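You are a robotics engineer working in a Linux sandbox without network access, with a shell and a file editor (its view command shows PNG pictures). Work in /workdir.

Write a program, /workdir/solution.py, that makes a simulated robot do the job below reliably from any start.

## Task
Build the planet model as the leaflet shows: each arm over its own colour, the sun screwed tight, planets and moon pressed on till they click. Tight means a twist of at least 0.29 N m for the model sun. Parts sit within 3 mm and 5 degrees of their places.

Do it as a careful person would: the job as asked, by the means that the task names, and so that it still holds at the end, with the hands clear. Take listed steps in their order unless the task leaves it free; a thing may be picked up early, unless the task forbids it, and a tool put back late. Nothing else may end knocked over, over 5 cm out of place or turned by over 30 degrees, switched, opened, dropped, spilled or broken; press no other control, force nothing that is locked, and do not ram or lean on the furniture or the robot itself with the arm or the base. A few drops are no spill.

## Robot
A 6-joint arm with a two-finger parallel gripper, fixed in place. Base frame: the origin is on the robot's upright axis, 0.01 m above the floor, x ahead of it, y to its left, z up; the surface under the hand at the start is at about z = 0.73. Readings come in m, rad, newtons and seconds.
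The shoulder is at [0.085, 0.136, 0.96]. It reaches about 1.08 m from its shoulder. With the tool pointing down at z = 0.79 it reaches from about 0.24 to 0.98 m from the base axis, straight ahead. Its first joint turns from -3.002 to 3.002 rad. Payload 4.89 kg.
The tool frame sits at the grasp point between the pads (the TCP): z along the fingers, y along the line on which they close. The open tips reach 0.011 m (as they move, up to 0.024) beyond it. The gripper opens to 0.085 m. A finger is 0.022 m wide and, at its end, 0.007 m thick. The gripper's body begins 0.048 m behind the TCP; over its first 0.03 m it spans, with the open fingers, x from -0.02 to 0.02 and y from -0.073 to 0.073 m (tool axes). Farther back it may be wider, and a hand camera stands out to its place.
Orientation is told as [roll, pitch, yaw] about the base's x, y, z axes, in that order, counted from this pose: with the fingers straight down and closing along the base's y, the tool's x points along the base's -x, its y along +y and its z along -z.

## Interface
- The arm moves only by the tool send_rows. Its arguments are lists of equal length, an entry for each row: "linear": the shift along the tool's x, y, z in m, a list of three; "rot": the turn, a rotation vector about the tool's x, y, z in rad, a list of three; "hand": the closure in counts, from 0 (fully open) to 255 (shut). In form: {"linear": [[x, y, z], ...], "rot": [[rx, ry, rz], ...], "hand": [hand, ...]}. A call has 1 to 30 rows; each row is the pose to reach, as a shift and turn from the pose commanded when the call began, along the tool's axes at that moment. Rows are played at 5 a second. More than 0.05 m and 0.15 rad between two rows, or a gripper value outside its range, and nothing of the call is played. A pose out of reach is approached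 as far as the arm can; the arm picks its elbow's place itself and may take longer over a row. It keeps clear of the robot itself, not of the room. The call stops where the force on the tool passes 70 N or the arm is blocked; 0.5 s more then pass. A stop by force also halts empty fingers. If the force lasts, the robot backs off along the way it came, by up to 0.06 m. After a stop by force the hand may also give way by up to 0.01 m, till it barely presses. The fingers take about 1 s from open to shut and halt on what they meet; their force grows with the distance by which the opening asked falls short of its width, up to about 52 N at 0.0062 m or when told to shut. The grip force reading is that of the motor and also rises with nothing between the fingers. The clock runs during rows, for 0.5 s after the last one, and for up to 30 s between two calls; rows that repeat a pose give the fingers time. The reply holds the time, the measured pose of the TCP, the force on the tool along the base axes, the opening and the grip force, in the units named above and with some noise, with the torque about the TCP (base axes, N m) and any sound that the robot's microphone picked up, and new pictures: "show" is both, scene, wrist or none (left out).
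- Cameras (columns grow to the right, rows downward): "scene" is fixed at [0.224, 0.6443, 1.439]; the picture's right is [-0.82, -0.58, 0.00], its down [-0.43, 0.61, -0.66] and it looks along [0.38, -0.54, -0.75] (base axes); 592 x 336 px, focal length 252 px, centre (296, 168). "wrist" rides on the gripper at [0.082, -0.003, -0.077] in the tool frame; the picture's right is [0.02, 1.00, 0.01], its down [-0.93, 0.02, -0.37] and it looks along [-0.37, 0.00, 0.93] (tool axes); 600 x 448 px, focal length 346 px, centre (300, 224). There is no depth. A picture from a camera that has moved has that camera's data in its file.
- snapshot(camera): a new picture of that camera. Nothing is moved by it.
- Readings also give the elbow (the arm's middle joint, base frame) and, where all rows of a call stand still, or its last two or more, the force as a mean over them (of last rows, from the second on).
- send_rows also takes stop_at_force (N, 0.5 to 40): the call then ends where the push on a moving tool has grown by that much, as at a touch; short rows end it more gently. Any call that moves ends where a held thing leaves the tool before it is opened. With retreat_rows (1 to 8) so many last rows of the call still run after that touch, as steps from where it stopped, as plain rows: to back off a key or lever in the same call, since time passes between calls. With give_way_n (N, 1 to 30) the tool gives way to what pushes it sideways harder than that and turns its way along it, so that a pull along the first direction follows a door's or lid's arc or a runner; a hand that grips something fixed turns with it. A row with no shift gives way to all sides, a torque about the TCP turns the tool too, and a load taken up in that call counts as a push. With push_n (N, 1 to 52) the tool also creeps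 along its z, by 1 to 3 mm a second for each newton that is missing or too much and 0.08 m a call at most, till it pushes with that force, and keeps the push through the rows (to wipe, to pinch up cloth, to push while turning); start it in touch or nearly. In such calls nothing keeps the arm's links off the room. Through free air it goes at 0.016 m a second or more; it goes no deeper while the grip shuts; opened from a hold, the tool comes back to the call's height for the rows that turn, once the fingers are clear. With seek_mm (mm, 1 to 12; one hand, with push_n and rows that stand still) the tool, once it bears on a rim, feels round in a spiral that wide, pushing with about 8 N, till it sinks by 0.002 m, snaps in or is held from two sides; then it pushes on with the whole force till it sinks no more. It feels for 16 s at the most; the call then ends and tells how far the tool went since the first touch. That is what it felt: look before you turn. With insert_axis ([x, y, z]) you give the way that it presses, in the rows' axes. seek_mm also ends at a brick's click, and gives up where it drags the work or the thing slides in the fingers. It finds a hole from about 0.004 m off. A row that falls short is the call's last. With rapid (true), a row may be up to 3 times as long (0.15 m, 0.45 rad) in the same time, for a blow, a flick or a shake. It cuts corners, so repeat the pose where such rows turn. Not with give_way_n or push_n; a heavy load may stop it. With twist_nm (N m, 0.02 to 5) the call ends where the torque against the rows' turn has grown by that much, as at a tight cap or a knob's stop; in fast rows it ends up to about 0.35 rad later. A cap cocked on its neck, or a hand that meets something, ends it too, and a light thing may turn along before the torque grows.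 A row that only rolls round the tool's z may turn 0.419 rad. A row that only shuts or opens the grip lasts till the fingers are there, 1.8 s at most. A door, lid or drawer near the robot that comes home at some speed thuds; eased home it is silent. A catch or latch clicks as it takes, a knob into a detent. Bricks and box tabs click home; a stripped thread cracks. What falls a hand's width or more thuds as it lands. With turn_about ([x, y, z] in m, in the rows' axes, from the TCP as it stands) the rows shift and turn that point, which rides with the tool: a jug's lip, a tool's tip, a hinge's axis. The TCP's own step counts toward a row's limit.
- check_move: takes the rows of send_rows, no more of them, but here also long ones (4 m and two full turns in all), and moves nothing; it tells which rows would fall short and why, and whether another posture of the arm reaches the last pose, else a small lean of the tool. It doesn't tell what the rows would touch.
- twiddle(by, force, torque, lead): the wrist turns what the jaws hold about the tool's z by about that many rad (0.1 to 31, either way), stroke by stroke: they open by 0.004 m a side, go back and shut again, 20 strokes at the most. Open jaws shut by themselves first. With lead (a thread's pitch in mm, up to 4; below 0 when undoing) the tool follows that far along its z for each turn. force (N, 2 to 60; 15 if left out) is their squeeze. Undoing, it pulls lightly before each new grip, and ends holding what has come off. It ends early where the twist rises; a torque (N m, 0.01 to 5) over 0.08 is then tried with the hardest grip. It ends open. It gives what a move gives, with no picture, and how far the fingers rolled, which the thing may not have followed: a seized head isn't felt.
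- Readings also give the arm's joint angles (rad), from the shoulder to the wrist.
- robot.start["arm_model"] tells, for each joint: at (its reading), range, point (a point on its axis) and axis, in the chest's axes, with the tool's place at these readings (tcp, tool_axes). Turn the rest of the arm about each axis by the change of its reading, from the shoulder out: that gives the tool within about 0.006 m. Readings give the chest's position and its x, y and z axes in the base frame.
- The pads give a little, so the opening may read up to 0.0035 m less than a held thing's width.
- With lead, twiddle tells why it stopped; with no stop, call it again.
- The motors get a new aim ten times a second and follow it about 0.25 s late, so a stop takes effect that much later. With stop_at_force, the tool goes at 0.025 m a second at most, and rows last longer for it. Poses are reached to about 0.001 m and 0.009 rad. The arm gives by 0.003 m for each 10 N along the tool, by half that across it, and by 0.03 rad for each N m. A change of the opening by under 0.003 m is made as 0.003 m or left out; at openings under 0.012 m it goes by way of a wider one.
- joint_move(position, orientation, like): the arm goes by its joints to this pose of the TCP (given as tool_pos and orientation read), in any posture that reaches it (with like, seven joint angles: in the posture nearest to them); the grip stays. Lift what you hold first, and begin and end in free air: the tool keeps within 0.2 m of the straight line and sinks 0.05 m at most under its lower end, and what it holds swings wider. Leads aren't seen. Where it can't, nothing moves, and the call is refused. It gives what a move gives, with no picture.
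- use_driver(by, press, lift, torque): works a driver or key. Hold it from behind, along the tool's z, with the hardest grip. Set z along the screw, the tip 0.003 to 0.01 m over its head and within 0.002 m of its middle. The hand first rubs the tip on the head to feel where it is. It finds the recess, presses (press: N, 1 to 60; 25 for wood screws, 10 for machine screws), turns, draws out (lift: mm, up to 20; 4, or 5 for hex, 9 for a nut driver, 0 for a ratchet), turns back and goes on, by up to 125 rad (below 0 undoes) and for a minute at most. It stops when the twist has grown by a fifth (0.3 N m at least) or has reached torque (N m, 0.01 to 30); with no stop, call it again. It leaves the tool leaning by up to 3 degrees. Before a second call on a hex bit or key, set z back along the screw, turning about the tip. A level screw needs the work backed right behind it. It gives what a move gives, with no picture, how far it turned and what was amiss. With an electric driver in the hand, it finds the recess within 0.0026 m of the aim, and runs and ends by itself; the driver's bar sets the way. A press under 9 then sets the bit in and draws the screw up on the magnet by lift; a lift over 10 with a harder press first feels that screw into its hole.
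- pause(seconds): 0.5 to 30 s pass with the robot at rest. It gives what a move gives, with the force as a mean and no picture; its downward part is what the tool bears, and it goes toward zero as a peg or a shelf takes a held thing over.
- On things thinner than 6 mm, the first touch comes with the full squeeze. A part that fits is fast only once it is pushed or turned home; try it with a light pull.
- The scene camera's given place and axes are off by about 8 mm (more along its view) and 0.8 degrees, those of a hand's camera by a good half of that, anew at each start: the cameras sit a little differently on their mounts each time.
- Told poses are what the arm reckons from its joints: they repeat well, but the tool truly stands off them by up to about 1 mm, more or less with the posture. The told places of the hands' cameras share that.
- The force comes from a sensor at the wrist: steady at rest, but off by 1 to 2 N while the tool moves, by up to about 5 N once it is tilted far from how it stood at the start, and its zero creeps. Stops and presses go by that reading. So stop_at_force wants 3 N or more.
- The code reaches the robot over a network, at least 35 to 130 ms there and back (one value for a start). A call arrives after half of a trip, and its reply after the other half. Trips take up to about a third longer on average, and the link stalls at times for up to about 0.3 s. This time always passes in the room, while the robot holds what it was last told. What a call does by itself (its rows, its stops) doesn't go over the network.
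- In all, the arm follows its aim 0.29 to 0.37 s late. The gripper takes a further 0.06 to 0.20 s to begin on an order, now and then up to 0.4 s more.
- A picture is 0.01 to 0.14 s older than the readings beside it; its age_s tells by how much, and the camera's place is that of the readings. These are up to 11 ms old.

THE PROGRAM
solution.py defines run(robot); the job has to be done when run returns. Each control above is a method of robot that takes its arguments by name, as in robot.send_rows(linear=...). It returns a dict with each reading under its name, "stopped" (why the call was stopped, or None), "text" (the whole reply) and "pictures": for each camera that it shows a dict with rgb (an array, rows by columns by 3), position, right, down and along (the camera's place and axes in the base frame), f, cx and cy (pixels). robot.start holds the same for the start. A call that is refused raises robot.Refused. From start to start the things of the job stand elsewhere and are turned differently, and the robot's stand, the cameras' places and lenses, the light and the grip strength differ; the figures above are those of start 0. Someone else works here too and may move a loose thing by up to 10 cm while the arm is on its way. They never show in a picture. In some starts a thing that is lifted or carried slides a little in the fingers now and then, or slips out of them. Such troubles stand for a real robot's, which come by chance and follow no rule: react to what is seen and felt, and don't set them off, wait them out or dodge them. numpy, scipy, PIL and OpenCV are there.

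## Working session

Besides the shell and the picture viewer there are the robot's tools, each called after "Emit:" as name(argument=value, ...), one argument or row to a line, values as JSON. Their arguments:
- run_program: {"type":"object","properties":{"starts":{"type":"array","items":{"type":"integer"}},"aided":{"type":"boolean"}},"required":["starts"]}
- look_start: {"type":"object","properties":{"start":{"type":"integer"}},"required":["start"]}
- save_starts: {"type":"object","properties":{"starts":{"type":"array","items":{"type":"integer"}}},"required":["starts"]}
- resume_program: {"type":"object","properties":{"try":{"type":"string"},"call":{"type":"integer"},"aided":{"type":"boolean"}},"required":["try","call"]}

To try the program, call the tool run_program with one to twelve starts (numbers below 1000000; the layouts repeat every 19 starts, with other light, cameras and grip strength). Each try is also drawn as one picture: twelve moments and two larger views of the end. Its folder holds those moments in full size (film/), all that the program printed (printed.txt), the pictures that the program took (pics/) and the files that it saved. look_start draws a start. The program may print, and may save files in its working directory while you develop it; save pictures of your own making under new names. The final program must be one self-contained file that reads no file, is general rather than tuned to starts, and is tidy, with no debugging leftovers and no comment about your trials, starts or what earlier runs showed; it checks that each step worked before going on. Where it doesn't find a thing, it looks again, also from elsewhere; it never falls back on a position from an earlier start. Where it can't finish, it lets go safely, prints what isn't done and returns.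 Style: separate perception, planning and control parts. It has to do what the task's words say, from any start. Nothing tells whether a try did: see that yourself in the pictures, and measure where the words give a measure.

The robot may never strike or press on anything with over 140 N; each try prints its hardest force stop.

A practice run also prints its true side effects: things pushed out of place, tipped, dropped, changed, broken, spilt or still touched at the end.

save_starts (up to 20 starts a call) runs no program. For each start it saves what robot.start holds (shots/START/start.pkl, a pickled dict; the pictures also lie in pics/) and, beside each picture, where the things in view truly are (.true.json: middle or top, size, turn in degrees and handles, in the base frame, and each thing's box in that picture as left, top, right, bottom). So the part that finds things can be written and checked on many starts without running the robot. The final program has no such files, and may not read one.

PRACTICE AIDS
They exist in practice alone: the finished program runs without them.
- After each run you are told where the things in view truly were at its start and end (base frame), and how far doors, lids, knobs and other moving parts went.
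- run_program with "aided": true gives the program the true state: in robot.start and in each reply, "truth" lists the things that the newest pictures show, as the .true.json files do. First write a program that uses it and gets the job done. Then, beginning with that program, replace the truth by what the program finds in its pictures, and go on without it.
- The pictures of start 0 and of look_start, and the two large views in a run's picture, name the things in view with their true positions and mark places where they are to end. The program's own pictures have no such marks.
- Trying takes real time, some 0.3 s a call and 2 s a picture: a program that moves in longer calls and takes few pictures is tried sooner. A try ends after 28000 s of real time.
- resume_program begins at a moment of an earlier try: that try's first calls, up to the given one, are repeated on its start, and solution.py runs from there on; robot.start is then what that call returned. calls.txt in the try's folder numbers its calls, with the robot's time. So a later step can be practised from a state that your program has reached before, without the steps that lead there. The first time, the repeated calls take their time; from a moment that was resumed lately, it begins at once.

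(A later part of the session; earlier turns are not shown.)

```bash
cd /workdir && ls && wc -l src/* && cat src/p1*.py src/p2*.py
```

```text
dev
pics
runs
shots
solution.py
src
start0
tmp
   124 src/p1_head.py
   199 src/p2_kit.py
   183 src/p3_view.py
   460 src/p4_find.py
   410 src/p5_plan.py
   333 src/p6_hand.py
   272 src/p7_job.py
  1981 total
"""Builds the planet model: arms and sleeve on the post, sun screwed tight, planets and moon pressed on."""
from collections import namedtuple
from copy import copy
from heapq import heapify, heappop, heappush
from itertools import islice, product, takewhile

import cv2
import numpy as np
from scipy.ndimage import maximum_filter
from scipy.optimize import linear_sum_assignment
from scipy.spatial.transform import Rotation

# ======================================================================================================================
# Geometry helpers
# ======================================================================================================================

MM = 0.001
UP = np.array([0.0, 0.0, 1.0])
TOOL_DOWN = np.diag([-1.0, 1.0, -1.0])


def norm(v):
    return np.linalg.norm(v, axis=-1)


def unit(v):
    v = np.asarray(v, float)
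    return v / np.maximum(norm(v), 1e-12)[..., None]


def wrap(angle):
    return (angle + np.pi) % (2 * np.pi) - np.pi


def heading(angle):
    return np.stack([np.cos(angle), np.sin(angle), np.zeros_like(angle, float)], -1)


def bearing(v):
    return np.arctan2(v[..., 1], v[..., 0])


def turn(vector):
    return cv2.Rodrigues(np.asarray(vector, float))[0]


def turn_vector(matrix):
    return Rotation.from_matrix(matrix).as_rotvec()


def swing(a, b):
    """The shortest turn vector that takes direction a to direction b."""
    axis = np.cross(a, b)
    return unit(axis) * np.arctan2(norm(axis), a @ b)


def tool_axes(yaw, pitch=0.0):
    """The tool's axes with the camera looking along the heading yaw; a negative pitch points the fingers that way."""
    return turn(UP * yaw) @ turn([0, pitch, 0]) @ TOOL_DOWN


class Pose:
    """A frame: origin p, axes R and the scale of what is drawn in it."""

    def __init__(self, p, R=np.eye(3), scale=1.0):
        self.p, self.R, self.scale = np.array(p, float), R, scale

    def __call__(self, points):
        return self.p + self.scale * np.asarray(points) @ self.R.T

    def __matmul__(self, other):
        return Pose(self(other.p), self.R @ other.R, self.scale * other.scale)

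    def local(self, points):
        return (points - self.p) @ self.R / self.scale

    def inverse(self):
        return Pose(self.local(np.zeros(3)), self.R.T, 1 / self.scale)

    def shifted(self, by):
        return Pose(self.p + by, self.R, self.scale)

    def turned(self, by, about=None):
        about = self.p if about is None else about
        return Pose(about + turn(by) @ (self.p - about), turn(by) @ self.R, self.scale)

    def nudged(self, x):
        """Changed by seven numbers: shift, turn and growth."""
        return Pose(self.p + x[:3], turn(x[3:6]) @ self.R, self.scale * (1 + x[6]))

    @property
    def yaw(self):
        return bearing(self.R[:, 0])

    @property
    def tilt(self):
        return np.arccos(np.clip(self.R[2, 2], -1, 1))


HERE = Pose([0, 0, 0])


def line(a, b, count):
    """Points and tangents along a straight edge, its ends left out."""
    a, b = np.array(a, float), np.array(b, float)
    return np.hstack([a + np.outer(np.linspace(0.12, 0.88, count), b - a), np.tile(unit(b - a), (count, 1))])


def circle(centre, radius, count):
    """Points and tangents round a level circle."""
    angles = np.arange(count) * 2 * np.pi / count
    return np.hstack([np.asarray(centre) + radius * heading(angles), heading(angles + np.pi / 2)])


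def polygon(corners, count):
    return np.vstack([line(a, b, count) for a, b in zip(corners, np.roll(corners, -1, 0))])


def level_grid(centre, half, cell, yaw=0.0):
    """A level grid of points; its columns run along the heading yaw."""
    u, v = np.meshgrid(*[np.arange(-int(h / cell), int(h / cell) + 1) * cell for h in np.broadcast_to(half, 2)])
    return centre + u[..., None] * heading(yaw) + v[..., None] * heading(yaw + np.pi / 2)


# ======================================================================================================================
# The kit: nominal shapes, scaled to what the camera measures, and colours as shares of the board's white
# ======================================================================================================================

BOARD_HALF, BOARD_THICKNESS = np.array([427.8, 169.8]) * MM, 9.0 * MM
BOARD_CORNERS = np.array([[1, 1, 0], [-1, 1, 0], [-1, -1, 0], [1, -1, 0]]) * [*BOARD_HALF, 0]
PEGS, PEG_RADIUS = np.array(list(product((219, 292, 365), (-10, 58, 126), [7.4]))) * MM, 6.7 * MM
LEAFLET_CORNERS = np.array([[-210, 0, 0], [210, 0, 0], [210, 187, 263], [-210, 187, 263]]) * MM
STAND_RADIUS, STAND_TOP = 89.5 * MM, 19.6 * MM
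COLLAR_TOP, POST_TOP = 25.4 * MM, 149.8 * MM
KITE = np.array([[19.9, 0, 19.6], [66.6, -19.45, 19.6], [84.3, 0, 19.6], [66.6, 19.45, 19.6]]) * MM
SECTORS = [turn(UP * k * np.pi / 4) for k in range(8)]
KITE_EDGES = np.vstack([polygon(KITE @ sector.T, 6) for sector in SECTORS])
HUB_HEIGHT, HOLE_HALF = 11.65 * MM, 5.85 * MM
BAR_HALF, BAR_HEIGHT = 4.8 * MM, 3.8 * MM
RISER_RADIUS, RISER_TOP, PIN_RADIUS, PIN_TOP = 3.7 * MM, 21.4 * MM, 1.8 * MM, 28.2 * MM
RING_RESTS = [(17.5 * MM, 0.75), (11.5 * MM, 2.7)]  # the height and tilt of Saturn's ring when it lies on its rim


def flanks(foot, radius, height, eye, count):
    """The two sides of an upright cylinder."""
    side = unit(np.cross(UP, eye - foot)) * radius
    return np.vstack([line(foot + s, foot + s + UP * height, count) for s in (side, -side)])


def bar_outline(a, b, eye):
    """The two outermost of a flat bar's four long edges."""
    side = unit(np.cross(UP, b - a)) * BAR_HALF
    offsets = sorted((s + UP * z for s in (side, -side) for z in (0, BAR_HEIGHT)), key=np.cross(b - a, eye - a).dot)
    return np.vstack([line(a + s, b + s, int(3 + norm(b - a) / 0.012)) for s in offsets[::3]])


def pin_outline(foot, eye):
    return np.vstack([flanks(foot + UP * BAR_HEIGHT, RISER_RADIUS, RISER_TOP - BAR_HEIGHT, eye, 5),
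                      circle(foot + UP * RISER_TOP, RISER_RADIUS, 8),
                      flanks(foot + UP * RISER_TOP, PIN_RADIUS, PIN_TOP - RISER_TOP, eye, 2)])


def beads(points, radius):
    """Spheres, as rows of x, y, z and radius: the form in which the planner sees things."""
    points = np.reshape(points, (-1, 3))
    return np.column_stack([points, np.full(len(points), radius)])


def placed(spheres, pose):
    return np.column_stack([pose(spheres[:, :3]), spheres[:, 3] * pose.scale])


def gap_between(a, b):
    """The smallest distance between two sets of spheres."""
    return np.min(norm(a[:, None, :3] - b[:, :3]) - a[:, None, 3] - b[:, 3], initial=np.inf)


def attitudes(yaws, pitches):
    """The tool's axes for all these angles, given in degrees."""
    return np.array([tool_axes(*angles) for angles in np.radians(list(product(yaws, pitches)))])


MAX_LEAN = 0.95
# Where a part can be held: a point, the width there, how far the finger tips go past it, the tool's axes, its most lean.
Handle = namedtuple("Handle", "point width depths axes lean", defaults=[MAX_LEAN])
FROM_ABOVE = attitudes(range(0, 360, 10), range(-48, 49, 6))
FROM_ANYWHERE = attitudes(range(0, 360, 10), range(-180, 180, 6))
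ACROSS_BAR = attitudes((0, 180), range(-180, 180, 6))
ON_FACES = turn([np.pi / 2, 0, 0]) @ ACROSS_BAR


class Sleeve:
    """A hub with a square hole. Its frame lies in the middle of its underside."""

    def __init__(self, name, colour, radius, height, hole_turn=0.0):
        self.name, self.colour, self.radius, self.height = name, np.array(colour), radius, height
        self.rim = circle(np.zeros(3), radius, 28)
        self.hole = polygon(heading(hole_turn + np.pi / 4 * np.arange(1, 8, 2)) * HOLE_HALF * 2 ** 0.5, 3)
        self.foot, self.face = 0.0, height
        self.handles = [Handle(UP * height, 2 * radius, height - np.array([1.3, 3.3, 5.3, 7.0]) * MM, FROM_ABOVE),
                        Handle(UP * height / 2, 2 * radius, [6 * MM, 4 * MM], FROM_ANYWHERE),
                        Handle(UP * height / 2, height, [0, -4 * MM], ON_FACES)]
        self.body = np.vstack([beads(circle(UP * z, radius - 5 * MM, 10)[:, :3], 5 * MM)
                               for z in (5 * MM, height - 5 * MM)])

    def outline(self, eye):
        """The end that faces the eye, with its hole, and the near part of the other end's rim."""
        far, near = np.outer([0, self.height][::1 if eye[2] > self.height / 2 else -1], np.eye(6)[2])
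        seen = (unit(self.rim[:, :3]) * unit(eye - self.rim[:, :3])).sum(1) * self.height > 2 * MM
        return np.vstack([self.rim + near, self.hole + near, self.rim[seen] + far])

    def patch(self, eye):
        """Points that show the part's own colour."""
        return circle(UP * self.height * np.clip(0.5 + unit(eye)[2], 0, 1), 0.78 * self.radius, 20)[:, :3]

    def features(self, eye):
        """Outlines, each with its patch, all of which have to show."""
        return [(Sleeve.outline(self, eye), self.patch(eye))]


class Arm(Sleeve):
    """A hub with a bar along x that carries one or two pins."""

    def __init__(self, name, colour, hole_turn, *pins):
        super().__init__(name, colour, 14.4 * MM, HUB_HEIGHT, np.radians(hole_turn))
        self.pins = np.array([[x, y, 0] for x, y in pins]) * MM
        self.bars = list(zip([heading(0.0) * self.radius, *self.pins], self.pins))
        self.spine = np.linspace(*self.bars[0], 20) + UP * BAR_HEIGHT
        along = [np.linspace(a, b, int(norm(b - a) / 0.006)) + UP * BAR_HEIGHT / 2 for a, b in self.bars]
        upright = [np.linspace(pin + UP * 0.006, pin + UP * (PIN_TOP - RISER_RADIUS), 4) for pin in self.pins]
        sides = [bar + s * unit(np.cross(UP, bar[-1] - bar[0])) for bar in along for s in (-3 * MM, 3 * MM)]
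        self.body = np.vstack([self.body, beads(np.vstack(sides), BAR_HEIGHT / 2), beads(upright, RISER_RADIUS)])
        self.risers = np.vstack([np.linspace(pin + UP * 0.01, pin + UP * RISER_TOP, 5) for pin in self.pins])
        for point in self.spine[6::4] - UP * BAR_HEIGHT / 2:
            self.handles += [Handle(point, 2 * BAR_HALF, [8 * MM, 4 * MM, MM], ACROSS_BAR, 1.45),
                             Handle(point, BAR_HEIGHT, [3 * MM], ON_FACES, 0.4)]

    def limb_features(self, eye):
        return [(np.vstack([bar_outline(a, b, eye) for a, b in self.bars]), self.spine),
                (np.vstack([pin_outline(pin, eye) for pin in self.pins]), self.risers)]

    def limb_outline(self, eye):
        return np.vstack([outline for outline, _ in self.limb_features(eye)])

    def outline(self, eye):
        return np.vstack([super().outline(eye), self.limb_outline(eye)])

    def features(self, eye):
        return super().features(eye) + self.limb_features(eye)


class Ball:
    """A ball that stands on a neck round its hole. Its frame lies in its middle; the neck ends at z = -foot."""

    def __init__(self, name, colour, radius, foot, neck_radius=4.2, hole_radius=2.1, banded=False):
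        self.name, self.colour, self.radius, self.banded = name, np.array(colour), radius * MM, banded
        self.foot, self.face, self.neck_radius, self.hole_radius = foot * MM, 0.0, neck_radius * MM, hole_radius * MM
        depths = np.array([8, 6, 4.5] if radius > 20 else [6, 4.5, 3]) * MM
        self.handles = [Handle(np.zeros(3), 2 * self.radius, depths, FROM_ABOVE)]
        self.body = beads(np.zeros(3), self.radius)
        rim = np.hypot(self.neck_radius, self.foot)
        self.fallen_tilt = np.arccos(self.foot / rim) + np.arccos(min((self.radius - 0.5 * MM) / rim, 0.95))

    def outline(self, eye):
        rim = circle(np.zeros(3), self.radius * (1 + 0.5 * self.radius ** 2 / (eye @ eye)), 36)
        return (rim.reshape(-1, 3) @ turn(swing(UP, unit(eye))).T).reshape(-1, 6)

    def patch(self, eye):
        """Points towards the top, where the light is most even."""
        middle = unit(unit(eye) + UP)
        ring = circle(np.zeros(3), middle[2] ** 2, 12)[:, :3] @ turn(swing(UP, middle)).T
        return self.radius * unit(np.vstack([middle + ring * spread for spread in (0.37, 0.66, 1.0)]))

    def features(self, eye):
        return [(self.outline(eye), self.patch(eye))]


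class RingedBall(Ball):
    """Saturn, which is seen and held by its ring. Its frame lies in the middle of the ring."""

    def __init__(self, globe, colour, radius, foot):
        super().__init__(globe.name, colour, radius, foot)
        self.globe = globe
        self.handles = [self.handles[0]._replace(axes=FROM_ANYWHERE)]
        self.body = np.vstack([beads(UP * (self.globe.foot - self.foot), self.globe.radius),
                               beads(circle(np.zeros(3), self.radius - 2 * MM, 24)[:, :3], 2 * MM)])

    def outline(self, eye):
        rim = circle(np.zeros(3), self.radius, 48)
        rim[:, 2] = -1.3 * MM * np.sign(eye[2] * (rim[:, :2] @ eye[:2] - self.radius ** 2))
        return rim

    def patch(self, eye):
        return circle(np.zeros(3), 0.82 * self.radius, 24)[:, :3]


# The leaflet's order: the arms from the bottom up, the sleeve, the sun, the large planets, then the small ones.
ARMS = [Arm("blue arm", (0.24, 0.47, 0.92), 45, (184.9, 0)),
        Arm("teal arm", (0.28, 0.82, 0.83), 45, (165.4, 0)),
        Arm("brown arm", (0.58, 0.39, 0.26), 0, (143.9, 0)),
        Arm("orange arm", (1.00, 0.58, 0.23), 0, (120.6, 0)),
        Arm("red arm", (0.87, 0.23, 0.21), 0, (99.2, 0)),
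        Arm("green arm", (0.31, 0.74, 0.33), 0, (81.7, 0), (81.7, -33.4)),
        Arm("yellow arm", (0.99, 0.89, 0.28), 45, (64.3, 0)),
        Arm("grey arm", (0.61, 0.61, 0.63), 45, (48.9, 0))]
SQUARE_ARM = ARMS[2]  # its hole lies square to its bar, so its field faces a side of the post
SLEEVE = Sleeve("sleeve", (0.59, 0.43, 0.12), 11.5 * MM, 17.5 * MM)
SUN = Ball("sun", (1.01, 0.85, 0.24), 23.2, 21.7, neck_radius=11.6, hole_radius=3.65)
# Each planet with the number of its arm and of its pin on that arm.
PLANETS = {Ball("Jupiter", (0.92, 0.64, 0.39), 18.1, 19.7, banded=True): (3, 0),
           RingedBall(Ball("Saturn", (0.8, 0.6, 0.38), 15.0, 17.0), (0.92, 0.84, 0.62), 25.2, 21.0): (2, 0),
           Ball("Uranus", (0.50, 0.84, 0.85), 12.95, 14.1): (1, 0),
           Ball("Neptune", (0.26, 0.41, 0.80), 12.2, 14.0): (0, 0),
           Ball("moon", (0.89, 0.89, 0.88), 7.7, 8.1): (5, 1),
           Ball("Mercury", (0.58, 0.57, 0.56), 8.6, 9.5): (7, 0),
           Ball("Venus", (0.95, 0.89, 0.50), 10.6, 11.5): (6, 0),
           Ball("Earth", (0.24, 0.49, 0.53), 10.7, 12.5): (5, 0),
           Ball("Mars", (0.80, 0.30, 0.22), 8.95, 10.1): (4, 0)}
PARTS = [*ARMS, SLEEVE, SUN, *PLANETS]
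STAND_BODY = np.vstack([beads(circle(UP * STAND_TOP / 2, r * MM, r // 2)[:, :3], STAND_TOP / 2) for r in (20, 50, 80)]
                       + [beads(np.linspace(UP * COLLAR_TOP, UP * (POST_TOP - 6 * MM), 16), 6 * MM)])
```

```bash
cd /workdir && cat src/p7*.py
```

```text
# ======================================================================================================================
# The job
# ======================================================================================================================

ATTEMPTS = 6
TIGHT, TIGHTENING = 0.29, 0.39
THREAD_PITCH = 1.0 * MM
WRIST_SWING = 2.9
ARM_GIVE = 0.3 * MM
FEELING_OFFSETS = np.vstack([np.zeros(3), circle(np.zeros(3), 0.9 * MM, 6)[:, :3], circle(np.zeros(3), 1.8 * MM, 10)[:, :3]])


class Builder:
    """Takes the leaflet's steps in order, checks each one and takes it up again after a setback."""

    def __init__(self, robot):
        self.scene = Scene()
        self.planner = Planner(self.scene, Kinematics(robot.start))
        self.hand = Hand(robot, self.planner)
        self.scout = Scout(self.hand, robot.start)
        self.planned = self.origin = None  # of the part in the hand: the grasp as planned, and where it lay
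        self.fastened = set()

    def build(self):
        if not self.persist("survey", self.scout.survey):
            return
        for part in PARTS:
            self.make_room()
            if not self.persist(part.name, self.install, part) and part not in PLANETS:
                return

    def persist(self, subject, step, *arguments):
        """Takes a step until it works. Returns whether it did."""
        for _ in range(ATTEMPTS):
            try:
                self.free_hand()
                step(*arguments)
                return True
            except Setback as setback:
                print(f"{subject}: {setback}")
        return False

    def make_room(self):
        for part in PARTS:
            if part in self.scene.loose and self.planner.in_the_way(part):
                self.persist(part.name, self.clear_away, part)

    def clear_away(self, part):
        self.scout.inspect(part)
        self.rehouse(part)

    def install(self, part):
        lost = part not in self.scene.loose
        if lost and (isinstance(part, Sleeve) or part in self.fastened) and self.scout.check_mounted(part):
            return
        if not lost or part in self.fastened or not self.unhook(part):
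            self.fetch(part)
        if part is SUN:
            self.screw_on()
        elif part in PLANETS:
            self.press_on(part)
        else:
            self.slide_on(part)
        if not self.scout.check_mounted(part):
            raise Setback("it doesn't show in its place")

    def unhook(self, part):
        """Picks the part up if it hangs loosely on the post or on its pin. Returns whether it did."""
        scene, pose = self.scene, self.scout.find_caught(part)
        if pose is None:
            return False
        scene.loose[part] = pose
        try:
            if not self.pick_to_mount(part):
                raise Setback("it is caught where the hand can't get at it")
        finally:
            scene.loose.pop(part, None)
        self.hand.rise(max(scene.seat(part).p[2] + scene.peg(part) + 0.02 - self.hand.load.p[2], 0))
        return True

    def fetch(self, part):
        """Picks the part up, first standing it upright or moving it if need be."""
        for _ in range(6):
            pose = self.scout.inspect(part)
            if pose.tilt < (0.6 if isinstance(part, Sleeve) else 0.1) and self.pick_to_mount(part):
                return
            self.rehouse(part)
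        raise Setback("it can't be stood where the hand can take it")

    def pick_to_mount(self, part):
        """Picks the part up in a way that fits the model. Returns False, without moving, if there is none."""
        grasp = self.planner.grasp(part, self.planner.mounting(part), self.hand.spin)
        if grasp:
            self.pick(part, grasp)
        return grasp is not None

    def rehouse(self, part):
        """Moves the part to a free place or, if the fingers can't get at it, a part that lies next to it."""
        loose = self.scene.loose
        gaps = {other: gap_between(placed(part.body, loose[part]), placed(other.body, pose)) for other, pose in loose.items()}
        for other in sorted((other for other in gaps if gaps[other] < 0.025), key=gaps.get):
            plan = self.planner.rehousing(other, self.hand.spin)
            if plan:
                self.pick(other, plan[0])
                self.set_down(plan[1])
                if self.scene.loose[other].tilt < 0.2:
                    self.scout.upset.remove(other)
                return
        raise Setback("the hand can't get at it")

    def pick(self, part, grasp):
        hand, loose = self.hand, self.scene.loose
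        hand.grasp = self.planned = grasp
        hand.set_fingers(grasp.opening)
        if not hand.travel(backed_off(loose[part] @ grasp.held.inverse(), HOVER, grasp.side)):
            raise Setback("there is no clear way to it")
        pose = loose[part] = self.origin = self.scout.last_look(part)
        tool = pose @ grasp.held.inverse()
        self.scout.upset.add(part)
        hand.move(tool, 0.005, stop_at_force=5)
        if norm(hand.tool.p - tool.p) > 2.5 * MM:
            hand.rise(side=grasp.side)
            raise Setback("the fingers met something on the way down")
        hand.set_fingers(0)
        if not hand.is_full():
            hand.let_go()
            hand.rise(side=grasp.side)
            raise Setback("the fingers didn't close on it")
        hand.part, hand.load = part, loose.pop(part).shifted(tool.R[:, 1] * tool.local(hand.tool.p)[1])
        self.scout.see_load(carried=False)
        hand.rise(side=grasp.side)

    def hover(self, target, height):
        """Carries the part to this height over the target and sees how it sits. Returns the goal and the view."""
        hand = self.hand
        for _, goal in islice(self.planner.placings(self.planned, target, hand.spin), 5):
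            if hand.travel(goal.shifted(UP * height) @ hand.grasp.held.inverse()):
                return goal, self.scout.see_load(carried=True)
        raise Setback("there is no clear way to its place")

    def lower(self, goal, height, force, step, **options):
        """Brings the part straight down to the goal from this height. Returns how far above the goal it ends."""
        hand = self.hand
        tool = goal @ hand.grasp.held.inverse()
        hand.move(tool.shifted(UP * height), 0.012)
        hand.move(tool.shifted(-UP * 2 * MM), step, stop_at_force=force, **options)
        return hand.load.p[2] - goal.p[2]

    def set_down(self, target):
        hand, part = self.hand, self.hand.part
        goal, _ = self.hover(target, HOVER)
        self.lower(goal, 0.006, 3, 0.0015)
        self.scene.loose[part] = settled(part, hand.load, self.scene.board)
        hand.let_go()
        hand.rise()

    def free_hand(self):
        """After a setback, sets down what is still in the hand and checks that the stand is where it was."""
        part = self.hand.part
        if part:
            axes = self.origin.R if isinstance(part, Ball) or self.origin.tilt > TOPPLED else np.eye(3)
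            target = self.planner.parking(part, axes, self.hand.tool.p)
            self.set_down(target._replace(goals=target.goals + [(10.0, self.origin)]))
            self.scout.refind_stand()

    def slide_on(self, part):
        """Threads an arm or the sleeve on to the post."""
        hand, scene = self.hand, self.scene
        target, stand = self.planner.mounting(part), scene.stand
        post = scene.peg(part) - scene.drop(part)
        goal, view = self.hover(target, post + 0.022)
        if not self.scout.follow_stand(view):
            raise Setback("the stand has been moved")
        short = self.lower(scene.stand @ stand.inverse() @ goal, post + 0.004, 20, 0.005, give_way_n=2)
        if short > 3 * MM:
            hand.rise(post + 0.022 - short)
            raise Setback("it doesn't go down the post")
        hand.let_go()
        hand.rise(post + 0.022)

    def feel_for_hole(self, goal, peg):
        """Lowers a ball's hole over a peg of this length, feeling round where it comes down on its rim."""
        for offset in FEELING_OFFSETS:
            if self.lower(goal.shifted(offset), peg + 2.5 * MM, 4, 0.001) < peg - 2 * MM:
                return
        self.hand.rise()
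        raise Setback("its hole doesn't find the pin")

    def press_on(self, planet):
        hand, scene = self.hand, self.scene
        arm, pin = ARMS[PLANETS[planet][0]], PLANETS[planet][1]
        goal, view = self.hover(self.planner.mounting(planet), HOVER)
        followed = self.scout.follow_stand(view)
        top = measure_pin(arm, pin, scene.seat(arm), view)
        if top is None and not followed:
            raise Setback("its pin isn't where it was")
        goal = Pose(scene.seat(planet).p if top is None else top + UP * planet.foot * goal.scale, goal.R, goal.scale)
        self.feel_for_hole(goal, scene.peg(planet))
        for force in (6, 9, 12, 16, 22, 30, 40):
            short = hand.load.p[2] - goal.p[2]
            if hand.heard_click() or short < -3 * MM - ARM_GIVE * force / 2 or (force > 12 and short > 2 * MM):
                break
            hand.move(hand.tool.shifted(-UP * (short + 1.5 * MM + ARM_GIVE * force)), 0.001, stop_at_force=force)
        if not hand.heard_click():
            hand.rise()
            raise Setback("it doesn't click")
        self.fastened.add(planet)
        hand.let_go()
        hand.rise()

    def screw_on(self):
        hand, scene = self.hand, self.scene
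        goal, view = self.hover(self.planner.mounting(SUN), HOVER)
        if not self.scout.follow_stand(view):
            raise Setback("the stand has been moved")
        hand.twist(-WRIST_SWING - hand.roll, 0.41)
        seat = scene.seat(SUN)
        self.feel_for_hole(Pose(seat.p, hand.load.R, seat.scale), scene.peg(SUN))
        for _ in range(12):
            stroke = WRIST_SWING - hand.roll
            if hand.twist(stroke, 0.2, THREAD_PITCH * stroke / (2 * np.pi), twist_nm=0.08):
                break
            self.regrip(-WRIST_SWING)
        twist = self.tighten()
        self.fastened.add(SUN)
        hand.let_go()
        hand.rise()
        if twist < TIGHT:
            print(f"The sun isn't tight: the twist reached {twist:.2f} N m.")

    def regrip(self, roll):
        """Takes a new grip with the wrist at this roll. Returns the torque reading of the free hand."""
        hand = self.hand
        hand.let_go()
        hand.twist(roll - hand.roll, 0.41)
        rest = hand.reply["ft_torque"][2]
        hand.set_fingers(0)
        return rest

    def tighten(self):
        """Twists in small steps, bearing down so that the stand doesn't turn along. Returns the twist reached."""
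        hand, reached = self.hand, 0.0
        for push in (6, 12):
            rest, peaks = self.regrip(-1.0), [-1.0] * 4 + [0.0]
            while len(peaks) < 25 and peaks[-5] + 0.015 < peaks[-1] < TIGHTENING:
                hand.twist(0.05, 0.03, push_n=push)
                peaks.append(max(peaks[-1], hand.reply["ft_torque"][2] - rest))
            reached = max(reached, peaks[-1])
            if reached > TIGHT + 0.05:
                break
        return reached

    def withdraw(self):
        """Leaves the hand empty and well clear of the model."""
        hand = self.hand
        try:
            self.free_hand()
        except Setback:
            hand.move(hand.tool.shifted(UP * (self.scene.board.p[2] - hand.tool.p[2])), 0.005, stop_at_force=4)
            hand.let_go()
        hand.travel(Pose(0.55 * heading(bearing(hand.tool.p)) + UP * (BOARD_LEVEL + 0.33), tool_axes(hand.spin)))


def run(robot):
    builder = Builder(robot)
    for stage in (builder.build, builder.withdraw):
        try:
            stage()
        except (Setback, robot.Refused) as trouble:
            print(f"Stopped: {trouble}")
    missing = [part.name for part in PARTS if part not in builder.scene.built]
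    print(f"Not fitted: {', '.join(missing)}." if missing else "The model is built.")
```

```bash
cd /workdir && cat src/p6*.py
```

```text
# ======================================================================================================================
# Control
# ======================================================================================================================

BOARD_LEVEL = 0.745
# Views of the stand: the camera's distance, the hand's yaw from the stand's bearing, its pitch and a step to the side.
CALIBRATION_VIEWS = [(0.42, 0, 0.35, 0), (0.32, 0, 0.3, -0.16), (0.28, -1.5, -0.4, 0), (0.31, -2.6, 0.3, 0),
                     (0.32, 0, 0.3, 0.16), (0.28, 1.5, -0.4, 0), (0.31, 2.6, 0.3, 0)]
# Close views of each kind of part: their number, distance and slant.
CLOSE_VIEWS = {Arm: (2, 0.2, 0.8), Sleeve: (2, 0.2, 0.8), RingedBall: (3, 0.18, 0.8), Ball: (3, 0.16, 1.1)}


class Setback(Exception):
    """A step didn't work; the job looks again and takes it up anew."""


class Hand:
    """Moves the arm and the fingers, and keeps their latest readings."""

    def __init__(self, robot, planner):
        self.robot, self.planner = robot, planner
        self.closure = 0
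        self.part = self.grasp = None
        self.read(robot.start)
        self.aim = self.tool

    def read(self, reply):
        self.reply, self.opening = reply, reply["grip_width"]
        self.tool = Pose(reply["tool_pos"], Rotation.from_euler("xyz", reply["orientation"]).as_matrix() @ TOOL_DOWN)
        self.roll = reply["joint angles"][-1]
        self.spin = reply["joint angles"][0] - self.roll

    def send(self, steps, **options):
        """Plays poses given in the frame of the commanded pose, the aim. Returns whether something stopped them."""
        shifts, turns = [step.p.tolist() for step in steps], [turn_vector(step.R).tolist() for step in steps]
        self.read(self.robot.send_rows(linear=shifts, rot=turns, hand=[self.closure] * len(steps), **options))
        self.aim = self.aim @ Pose(shifts[-1], turn(turns[-1]))
        if norm(self.aim.p - self.tool.p) > MM:
            self.aim.p = self.tool.p
        if norm(turn_vector(self.aim.R.T @ self.tool.R)) > 0.01:
            self.aim.R = self.tool.R
        if self.part and not self.is_full():
            self.let_go()
            raise Setback("it slipped out of the fingers")
        return bool(self.reply["stopped"])

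    @property
    def load(self):
        """The pose of the part in the hand."""
        return self.tool @ self.grasp.held

    @load.setter
    def load(self, pose):
        self.grasp = self.grasp._replace(held=self.tool.inverse() @ pose)

    def is_full(self):
        return abs(self.opening - self.grasp.width) < 3 * MM

    def heard_click(self):
        return any(sound in told for told in self.reply["text"].splitlines() if told.startswith("heard")
                   for sound in ("snap", "click"))

    def move(self, goal, step=0.045, **options):
        """Goes straight to the goal. Returns whether something stopped the hand."""
        for _ in range(10):
            way = self.planner.kinematics.glide(self.aim, goal, step)
            if self.send([self.aim.inverse() @ pose for pose in way[:30]], **options):
                return True
            if len(way) <= 30:
                break
        return False

    def travel(self, goal):
        """Goes to the goal by a clear route. Returns False, without moving, if there is none."""
        if self.part:
            route = self.planner.carrying_route(self.tool, goal, self.opening, placed(self.part.body, self.grasp.held))
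        else:
            route = self.planner.route(self.tool, goal, self.opening)
        for corner in route or []:
            if self.move(corner) or norm(self.tool.p - corner.p) > 0.012:
                raise Setback("the arm stopped on its way")
        return route is not None

    def rise(self, by=HOVER, side=UP):
        self.move(backed_off(self.tool, by, side), 0.012)

    def set_fingers(self, opening):
        self.closure = int(np.interp(opening / MM, [0, 9, 13.3, 18.3, 25.4, 35.1, 52.3, 68.3, 85],
                                     [255, 230, 215, 200, 180, 150, 100, 50, 0]))
        self.send([HERE] * 2)

    def let_go(self):
        self.part = None
        self.set_fingers(self.grasp.opening)

    def twist(self, angle, step, advance=0.0, **options):
        """Rolls the tool about its own axis. Returns whether something stopped it."""
        count = int(abs(angle) / step) + 1
        return self.send([Pose(UP * advance * k / count, turn(UP * angle * k / count)) for k in range(1, count + 1)],
                         **options)

    def picture(self):
        self.send([HERE] * 2, show="wrist")
        return self.reply["pictures"]["wrist"]


class Scout:
    """Takes the wrist camera where it is needed and keeps the scene up to date."""

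    def __init__(self, hand, start):
        self.hand, self.planner, self.scene = hand, hand.planner, hand.planner.scene
        self.first_views = [View(start["pictures"][camera]) for camera in ("scene", "wrist")]
        self.camera = self.planner.camera = hand.tool.inverse() @ self.first_views[1].told
        self.mount, self.white = HERE, None
        self.false_leads, self.doubted = [], HERE
        self.upset = set()  # parts that were handled and not stood upright afterwards

    def view(self):
        picture = self.hand.picture()
        return self.balanced(View(picture, self.mount, self.hand.tool(box_corners(hand_boxes(self.hand.opening)[:6]))))

    def balanced(self, view):
        white = board_white(view, self.scene.board)
        view.white = self.white = self.white if white is None else white
        return view

    def look_at(self, point, distance, slant, **wishes):
        """A view of the point, or None if the camera can't get there."""
        hand = self.hand
        choices = self.planner.viewpoints(hand.tool, hand.opening, point, distance, slant, **wishes)
        return self.view() if any(map(hand.travel, islice(choices, 10))) else None

    def look_around(self, point, count, distance, slant, radius=0.0):
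        """Views of a thing of this radius, each from another side."""
        views = []
        for _ in range(count):
            views += filter(None, [self.look_at(point, distance, slant, seen=views, radius=radius)])
        return views

    def stand_guesses(self):
        """Places at which to look for the stand: where the first pictures show it, then all along the table."""
        spots = [spot_stand(view, np.array([0.55, 0, BOARD_LEVEL]), (0.6, 1.0), 0.004) for view in self.first_views]
        return ([pose for _, pose in sorted(spots, key=lambda s: -s[0]) if pose and 0.35 < norm(pose.p[:2]) < 0.95]
                + [Pose(0.65 * heading(angle) + UP * BOARD_LEVEL) for angle in (0, 0.5, 1, -0.5, -1)])

    def circle_stand(self, guess):
        """Views of the stand from all sides, each with the pose at which it shows the stand."""
        views, sightings = [], []
        for distance, facing, pitch, aside in CALIBRATION_VIEWS:
            self.scene.expect_stand(sightings[0] if sightings else guess)
            stand = self.scene.stand
            axes = tool_axes(bearing(stand.p) + facing, pitch)
            eye = stand.p + UP * STAND_TOP + axes @ (aside * self.camera.R[:, 0] - distance * self.camera.R[:, 2])
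            tool = self.planner.kinematics.within_reach(Pose(eye - axes @ self.camera.p, axes))
            view = self.hand.travel(tool) and self.view()
            sighting = view and sight_stand(view, stand)
            if sighting:
                views.append(view)
                sightings.append(sighting)
            elif not sightings:
                break
        return views, sightings

    def find_fixtures(self):
        """Finds the stand and the board, and calibrates the camera on the way. Returns the views taken."""
        for guess in self.stand_guesses():
            views, sightings = self.circle_stand(guess)
            if len(views) >= 5:
                stand, mount, agreement = calibrate(views, sightings)
                if agreement > 0.8:
                    self.mount, self.planner.camera, self.scene.stand = mount, self.camera @ mount, stand
                    self.scene.board = find_board(views + self.first_views[:1], stand)
                    return [self.balanced(view) for view in views]
        raise Setback("the stand is nowhere to be seen")

    def sweep(self, distance, slant):
        """Views that cover the board and the table round it."""
        board = self.scene.board
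        columns = np.linspace(-0.46, 0.46, round(1.7 / distance))
        spots = board([(u, v, 0) for k, u in enumerate(columns) for v in (-0.16, 0.02, 0.2)[::(-1) ** k]])
        return list(filter(None, [self.look_at(spot, distance, slant, yaw=board.yaw + np.pi / 2) for spot in spots]))

    def survey(self):
        scene = self.scene
        self.hand.set_fingers(0)
        views = self.find_fixtures()
        scene.sectors = read_sectors(views, scene.stand)
        views += self.sweep(0.28, 0.0)
        scene.board = refine_board(scene.board, views)
        scene.leaflet = find_leaflet(views, scene.board)
        for _ in range(2):
            self.find_missing(views)
        self.search(*PARTS)

    def find_missing(self, views, **hints):
        scene = self.scene
        missing = [part for part in PARTS if part not in scene.loose and part not in scene.built]
        scene.loose.update(locate(missing, views, scene.board, scene.obstacles(drop=0), **hints))

    def search(self, *parts):
        """Looks over the whole table, closer each time, until these parts show."""
        scene = self.scene
        for distance, slant in ((0.28, 0.25), (0.22, 0.5)):
            if any(part not in scene.loose for part in parts):
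                views = self.sweep(distance, slant) + self.look_around(scene.stand.p, 4, distance, 0.8)
                known, scene.loose = scene.loose, {}
                self.find_missing(views, guesses=known.items(), skipped=self.false_leads)
                scene.loose = {**known, **scene.loose}

    def refresh(self, part, views, centre):
        """Finds the part, and those of its neighbours that these views show, anew."""
        loose = self.scene.loose
        shown = [other for other, pose in loose.items() if other is part
                 or (norm(pose.p[:2] - centre[:2]) < 0.1 and len(views_of(other, pose, views)) > 1)]
        self.find_missing(views, centre=centre, reach=0.15, guesses=[(other, loose.pop(other)) for other in shown])

    def inspect(self, part):
        """Looks closely at a loose part, makes sure that it is this one and returns its pose."""
        scene = self.scene
        for _ in range(4):
            self.search(part)
            if part not in scene.loose:
                self.false_leads.clear()
                raise Setback("it is nowhere to be seen")
            centre = scene.loose[part](UP * part.face)
            views = self.look_around(centre, *CLOSE_VIEWS[type(part)], part.radius)
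            if isinstance(part, Arm):
                views += self.look_at_pins(part, views)
            self.refresh(part, views, centre)
            if part not in scene.loose:
                self.false_leads.append(centre)
                self.find_missing(self.look_around(centre, 3, 0.3, 0.3), skipped=self.false_leads)
            elif norm(scene.loose[part].p[:2] - centre[:2]) < 0.025 and self.identify(part, views):
                self.false_leads.clear()
                if type(part) is Ball:
                    self.orient(part, views)
                elif type(part) is RingedBall:
                    scene.loose[part] = orient_ring(part, scene.loose[part], views)
                return scene.loose[part]
        raise Setback("it isn't where it seemed to be")

    def look_at_pins(self, arm, views):
        """As many further views as it takes to see a loose arm's pins; twice if it has toppled."""
        pose, more = self.scene.loose[arm], []
        showing = [view for view in views if view.shows(arm.risers, pose).all()]
        for _ in range(1 + (pose.tilt > TOPPLED) - len(showing)):
            more += filter(None, [self.look_at(pose(0.8 * arm.pins[0]), 0.2, 0.6, seen=showing + more)])
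        return more

    def identify(self, part, views):
        """Whether these close views show the part itself. If they show a similar one, the two are swapped."""
        scene, pose = self.scene, self.scene.loose[part]
        alike = [other for other in PARTS if type(other) is type(part) and other not in [part, *scene.built]
                 and abs(other.radius / part.radius - 1) < 0.25]
        winner = best_match([part, *alike], pose, views)
        if winner in scene.loose:
            scene.loose[part] = scene.loose[winner]
        else:
            del scene.loose[part]
        scene.loose[winner] = pose
        return winner is part

    def orient(self, ball, views):
        """Finds out which way the ball's neck points, from more sides if that isn't plain."""
        board, pose = self.scene.board, self.scene.loose[ball]
        for _ in range(2 if ball is SUN or ball in self.upset else 0):
            views += filter(None, [self.look_at(pose.p, 0.15, 1.1, seen=views, radius=ball.radius)])
        for remaining in range(4, -1, -1):
            pose, _ = fit(ball.outline, pose, views, slack(0.003, 0.003))
            pose, doubt = orient_ball(ball, pose, views, board, ball not in self.upset)
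            if doubt is None or not remaining:
                break
            views += filter(None, [self.look_at(pose.p, 0.15, 1.1, seen=views, radius=ball.radius, side=doubt)])
        self.scene.loose[ball] = pose

    def last_look(self, part):
        """The part's pose just before the grip. A doubt is dropped once the part is found again in the same place."""
        pose = self.scene.loose[part]
        found = confirm(part, pose, self.view())
        if found is None and norm(pose.p - self.doubted.p) > 2 * MM:
            self.doubted = pose
            raise Setback("it has been moved")
        return found or pose

    def see_load(self, carried):
        """Measures how the part sits between the fingers. Returns the view."""
        hand, view = self.hand, self.view()
        hand.load = measure_held(hand.part, hand.load, hand.tool, view, carried)
        return view

    def follow_stand(self, view):
        """Measures the stand again in this view. Returns whether it was seen where it was."""
        stand = track_stand(self.scene.stand, view)
        self.scene.stand = stand or self.scene.stand
        return stand is not None

    def refind_stand(self):
        """Looks for the stand from above, in case it was moved."""
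        scene, views = self.scene, []
        for slant in (0.0, 0.4, 0.4):
            view = self.look_at(scene.stand.p, 0.38, slant, seen=views)
            if view is None or self.follow_stand(view):
                return
            views.append(view)
            scene.stand = recover_stand(scene.stand, scene.sectors, view) or scene.stand

    def check_mounted(self, part):
        """Counts the part as built if a close look shows it in its place on the model. Returns whether it does."""
        scene, views = self.scene, []
        scene.built.append(part)
        shown = False
        try:
            while len(views) < 3 and not shown:
                middle = scene.seat(part)(0.7 * part.pins[0] if isinstance(part, Arm) else np.zeros(3))
                view = self.look_at(middle, 0.24, 0.5, seen=views, radius=part.radius)
                if not view:
                    break
                views.append(view)
                if not self.follow_stand(view):
                    self.refind_stand()
                shown = shows_mounted(part, scene.seat(part), scene.drop(part), view)
        finally:
            if not shown:
                scene.built.remove(part)
        return shown

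    def find_caught(self, part):
        """The pose of a part that has slipped on to the post or on to its pin, or None if it isn't there."""
        seat, peg = self.scene.seat(part), self.scene.peg(part)
        self.scene.loose[part] = seat.shifted(UP * peg)
        views = self.look_around(seat.p + UP * peg * 0.7, 3, 0.22, 0.8, part.radius)
        del self.scene.loose[part]
        return locate_on_peg(part, seat, peg, views) if views else None
```

```bash
cd /workdir && cat src/p3*.py
```

```text
# ======================================================================================================================
# Perception
# ======================================================================================================================

def edge_field(image):
    """Per pixel, the direction of the colour edge as a doubled angle's cosine and sine; near zero where it is faint."""
    dx, dy = (np.nan_to_num(cv2.Sobel(image, -1, *order, scale=1 / 8)) for order in ((1, 0), (0, 1)))
    xx, yy, xy = ((a * b) @ np.ones(3, "f4") for a, b in ((dx, dx), (dy, dy), (dx, dy)))
    return np.dstack([xx - yy, 2 * xy]) / (xx + yy + 0.013 ** 2)[..., None]


def sample(image, pixels):
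    """The image's values at these pixels; NaN outside it."""
    rows = pixels.reshape(len(pixels), -1, 2).astype("f4")
    found = cv2.remap(image, rows, None, cv2.INTER_LINEAR, borderValue=(np.nan,) * 3)
    return found.reshape(pixels.shape[:-1] + image.shape[2:])


class View:
    """A picture and where it was taken from. The mount corrects the camera's told pose."""

    def __init__(self, picture, mount=HERE, hidden=()):
        self.image = cv2.GaussianBlur(picture["rgb"].astype("f4") / 255, (0, 0), 0.6)
        self.f, self.middle = picture["f"], np.array([picture["cx"], picture["cy"]]) - 0.5
        u, _, vt = np.linalg.svd(np.array([picture["right"], picture["down"], picture["along"]]).T)
        self.told = Pose(picture["position"], u @ vt)
        self.camera = self.told @ mount
        for corners in hidden:
            cv2.fillConvexPoly(self.image, cv2.convexHull(self.project(corners).round().astype("i4")), (np.nan,) * 3)
        self.field = edge_field(self.image)
        self.white = np.ones(3, "f4")

    def project(self, points):
        d = self.camera.local(points)
        return self.middle + self.f * d[..., :2] / np.maximum(d[..., 2:], 0.01)

    def colours(self, points):
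        """The colours seen at these points; NaN where they are out of the picture or behind the fingers."""
        return sample(self.image, self.project(points))

    def shows(self, outline, pose):
        """Which points of an outline are in sight."""
        return np.isfinite(self.colours(pose(outline[:, :3]))[:, 0])

    def trace(self, outline, pose):
        """An outline's pixels and normals."""
        pixels = self.project(pose(outline[..., :3]))
        ahead = self.project(pose(outline[..., :3] + 1e-4 * outline[..., 3:]))
        return pixels, unit(ahead - pixels)[..., ::-1] * [1, -1]

    def support(self, outline, pose):
        """For each point of an outline: 1 where an edge runs along it, -1 where one runs across."""
        pixels, normals = self.trace(outline, pose)
        return np.nan_to_num(sample(self.field, pixels) * heading(2 * bearing(normals))[..., :2]).sum(-1)

    def edges(self, outline, pose, reach):
        """For each point of an outline, the strongest edge within reach pixels: its pixel, normal and strength."""
        pixels, normals = self.trace(outline, pose)
        steps = np.arange(-reach - 1, reach + 1.01, 0.5)
        profile = sample(self.image, pixels[:, None] + steps[:, None] * normals[:, None])
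        slope = norm(profile[:, 2:] - profile[:, :-2])
        peaks = np.where((slope[:, 1:-1] >= slope[:, 2:]) & (slope[:, 1:-1] > slope[:, :-2]), slope[:, 1:-1], 0)
        best = peaks.argmax(1)
        a, b, c = (np.nan_to_num(slope[np.arange(len(best)), best + k]) for k in range(3))
        offset = steps[best + 2] + 0.25 * np.clip((a - c) / np.minimum(a - 2 * b + c, -1e-6), -1, 1)
        return pixels + offset[:, None] * normals, normals, peaks.max(1)


def slack(xy=0.0, z=0.0, tilt=0.0, yaw=0.0, size=0.0):
    """How far a fit may be expected to change a pose, in the order of Pose.nudged."""
    return np.array([xy, xy, z, tilt, tilt, yaw, size])


def robust_step(misfit, x, spread, tolerance):
    """One Gauss-Newton step that ignores misfits well beyond the tolerance and keeps x within about its spread."""
    free = np.flatnonzero(spread)
    start = misfit(x)
    slopes = np.stack([(misfit(x + 1e-6 * e) - start) / 1e-6 for e in np.eye(len(x))[free]], 1)
    step = np.zeros(len(free))
    for width in tolerance * np.array([2, 1.5, 1, 1]):
        weighted = slopes.T / (1 + ((start + slopes @ step) / width) ** 2) ** 2
        step = -np.linalg.solve(weighted @ slopes + np.diag(spread[free] ** -2.0),
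                                weighted @ start + x[free] / spread[free] ** 2)
    return x + step @ np.eye(len(x))[free]


def match_edges(view, outline, pose, reach):
    """Pairs an outline with the picture's edges; returns a function that gives their distances for any pose."""
    pixels, normals, strength = view.edges(outline, pose, reach)
    clear = strength > 0.025
    points, pixels, normals = outline[clear, :3], pixels[clear], normals[clear]
    return lambda other: ((view.project(other(points)) - pixels) * normals).sum(1)


def fit(outline, pose, views, spread, reaches=(4, 2.5, 1.5)):
    """Moves the pose until outline(eye) lies on the pictures' edges. Returns it and the share of edges that agree."""
    x = np.zeros(7)
    for reach in reaches:
        now = pose.nudged(x)
        outlines = [outline(now.local(view.camera.p)) for view in views]
        matches = [match_edges(view, edges, now, reach) for view, edges in zip(views, outlines)]

        def misfit(y):
            trial = pose.nudged(y)
            return np.concatenate([match(trial) for match in matches])

        x = robust_step(misfit, x, spread, reach / 2)
    shown = sum(max(view.shows(edges, now).sum(), 0.3 * len(edges)) for view, edges in zip(views, outlines))
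    return pose.nudged(x), np.exp(-(misfit(x) / 0.8) ** 2).sum() / shown


def spot_stand(view, centre, half, cell):
    """Searches a level area for the dark disc with its eight fields. Returns a score and a rough pose."""
    grid = level_grid(centre + UP * STAND_TOP, half, cell)
    light = view.colours(grid).max(-1)
    n = int((STAND_RADIUS + 0.015) / cell)
    middle, best = 4 * n + 2, (0.0, None)
    for yaw in np.arange(9) * np.pi / 36:
        model = np.full((2 * middle, 2 * middle), 0.7, "f4")
        cv2.circle(model, (middle, middle), int(4 * STAND_RADIUS / cell), 0.15, -1)
        for sector in SECTORS:
            corners = (KITE @ (turn(UP * yaw) @ sector).T)[:, :2]
            cv2.fillConvexPoly(model, np.round(middle + 4 * corners / cell).astype("i4"), 0.6)
        model = cv2.resize(model, (2 * n + 1, 2 * n + 1), interpolation=cv2.INTER_AREA)
        match = cv2.matchTemplate(np.nan_to_num(light, nan=0.4), model, cv2.TM_CCOEFF_NORMED)
        _, score, _, (column, row) = cv2.minMaxLoc(match * np.isfinite(light[n:-n, n:-n]))
        if score > best[0]:
            best = score, Pose(grid[row + n, column + n] - UP * STAND_TOP, turn(UP * yaw))
    return best


def sight_stand(view, guess):
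    """The stand's pose as this one view shows it near the guess, or None."""
    score, rough = spot_stand(view, guess.p, 0.25, 0.002)
    if score < 0.3:
        return None
    rough = Pose(rough.p, guess.R @ turn(UP * wrap(8 * (rough.yaw - guess.yaw)) / 8), guess.scale)
    pose, agreement = fit(lambda eye: KITE_EDGES, rough, [view], slack(0.01, 0, 0.03, 0.1, 0.05), (5, 4, 2.5, 1.5))
    return pose if agreement > 0.55 else None


def calibrate(views, sightings):
    """Fits the stand's pose and the wrist camera's mount together, from several sightings of the coloured fields."""
    spread = np.concatenate([slack(0.05, 0.05, 0, 0.2, 0.1), slack(0.015, 0.02, 0.03, 0.03)])
    matches = [match_edges(view, KITE_EDGES, pose, 1.5) for view, pose in zip(views, sightings)]
    guess = Pose(sightings[0].p, turn(UP * sightings[0].yaw), sightings[0].scale)

    def misfit(y):
        for view in views:
            view.camera = view.told @ Pose(y[7:10], turn(y[10:13]))
        return np.concatenate([match(guess.nudged(y[:7])) for match in matches])

    x = np.zeros(14)
    for tolerance in (30, 10, 3, 1, 0.7):
        x = robust_step(misfit, x, spread, tolerance)
    return guess.nudged(x[:7]), Pose(x[7:10], turn(x[10:13])), np.mean(abs(misfit(x)) < 0.8)


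def find_board(views, stand):
    """The pose of the white board's top, from views that show the stand on it."""
    cell = 0.005
    grid = level_grid(stand.p, 0.7, cell)
    votes = np.zeros(grid.shape[:2], "f4")
    for view in views:
        around = view.colours(stand(circle([0, 0, 0], STAND_RADIUS + 0.035, 90)[:, :3]))
        if np.isfinite(around).mean() > 0.5:
            ratio = np.log((view.colours(grid) + 0.01) / (np.nanmedian(around, 0) + 0.01))
            tint = norm(ratio - ratio.mean(-1, keepdims=True))
            votes += np.nan_to_num(np.clip((0.11 - tint) / 0.05, -1, 1))
    votes, n, best = np.clip(votes, -1, 1), len(grid) // 2, (-np.inf, None)
    inner = tuple(int(2 * round(h * stand.scale / cell) + 1) for h in BOARD_HALF)
    for degrees in range(180):
        turned = cv2.warpAffine(votes, cv2.getRotationMatrix2D((n, n), degrees, 1), votes.shape)
        score = (2 * cv2.boxFilter(turned, -1, inner, normalize=False)
                 - cv2.boxFilter(turned, -1, (inner[0] + 12, inner[1] + 12), normalize=False))
        _, top, _, (column, row) = cv2.minMaxLoc(score[n - 30:n + 31, n - 24:n + 25])
        if top > best[0]:
            axes = turn(UP * np.radians(degrees))
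            best = top, Pose(stand.p + axes @ [column - 24, row - 30, 0] * cell, axes, stand.scale)
    return max((best[1], best[1].turned(UP * np.pi)), key=lambda board: board.R[:, 1] @ board.p)
```

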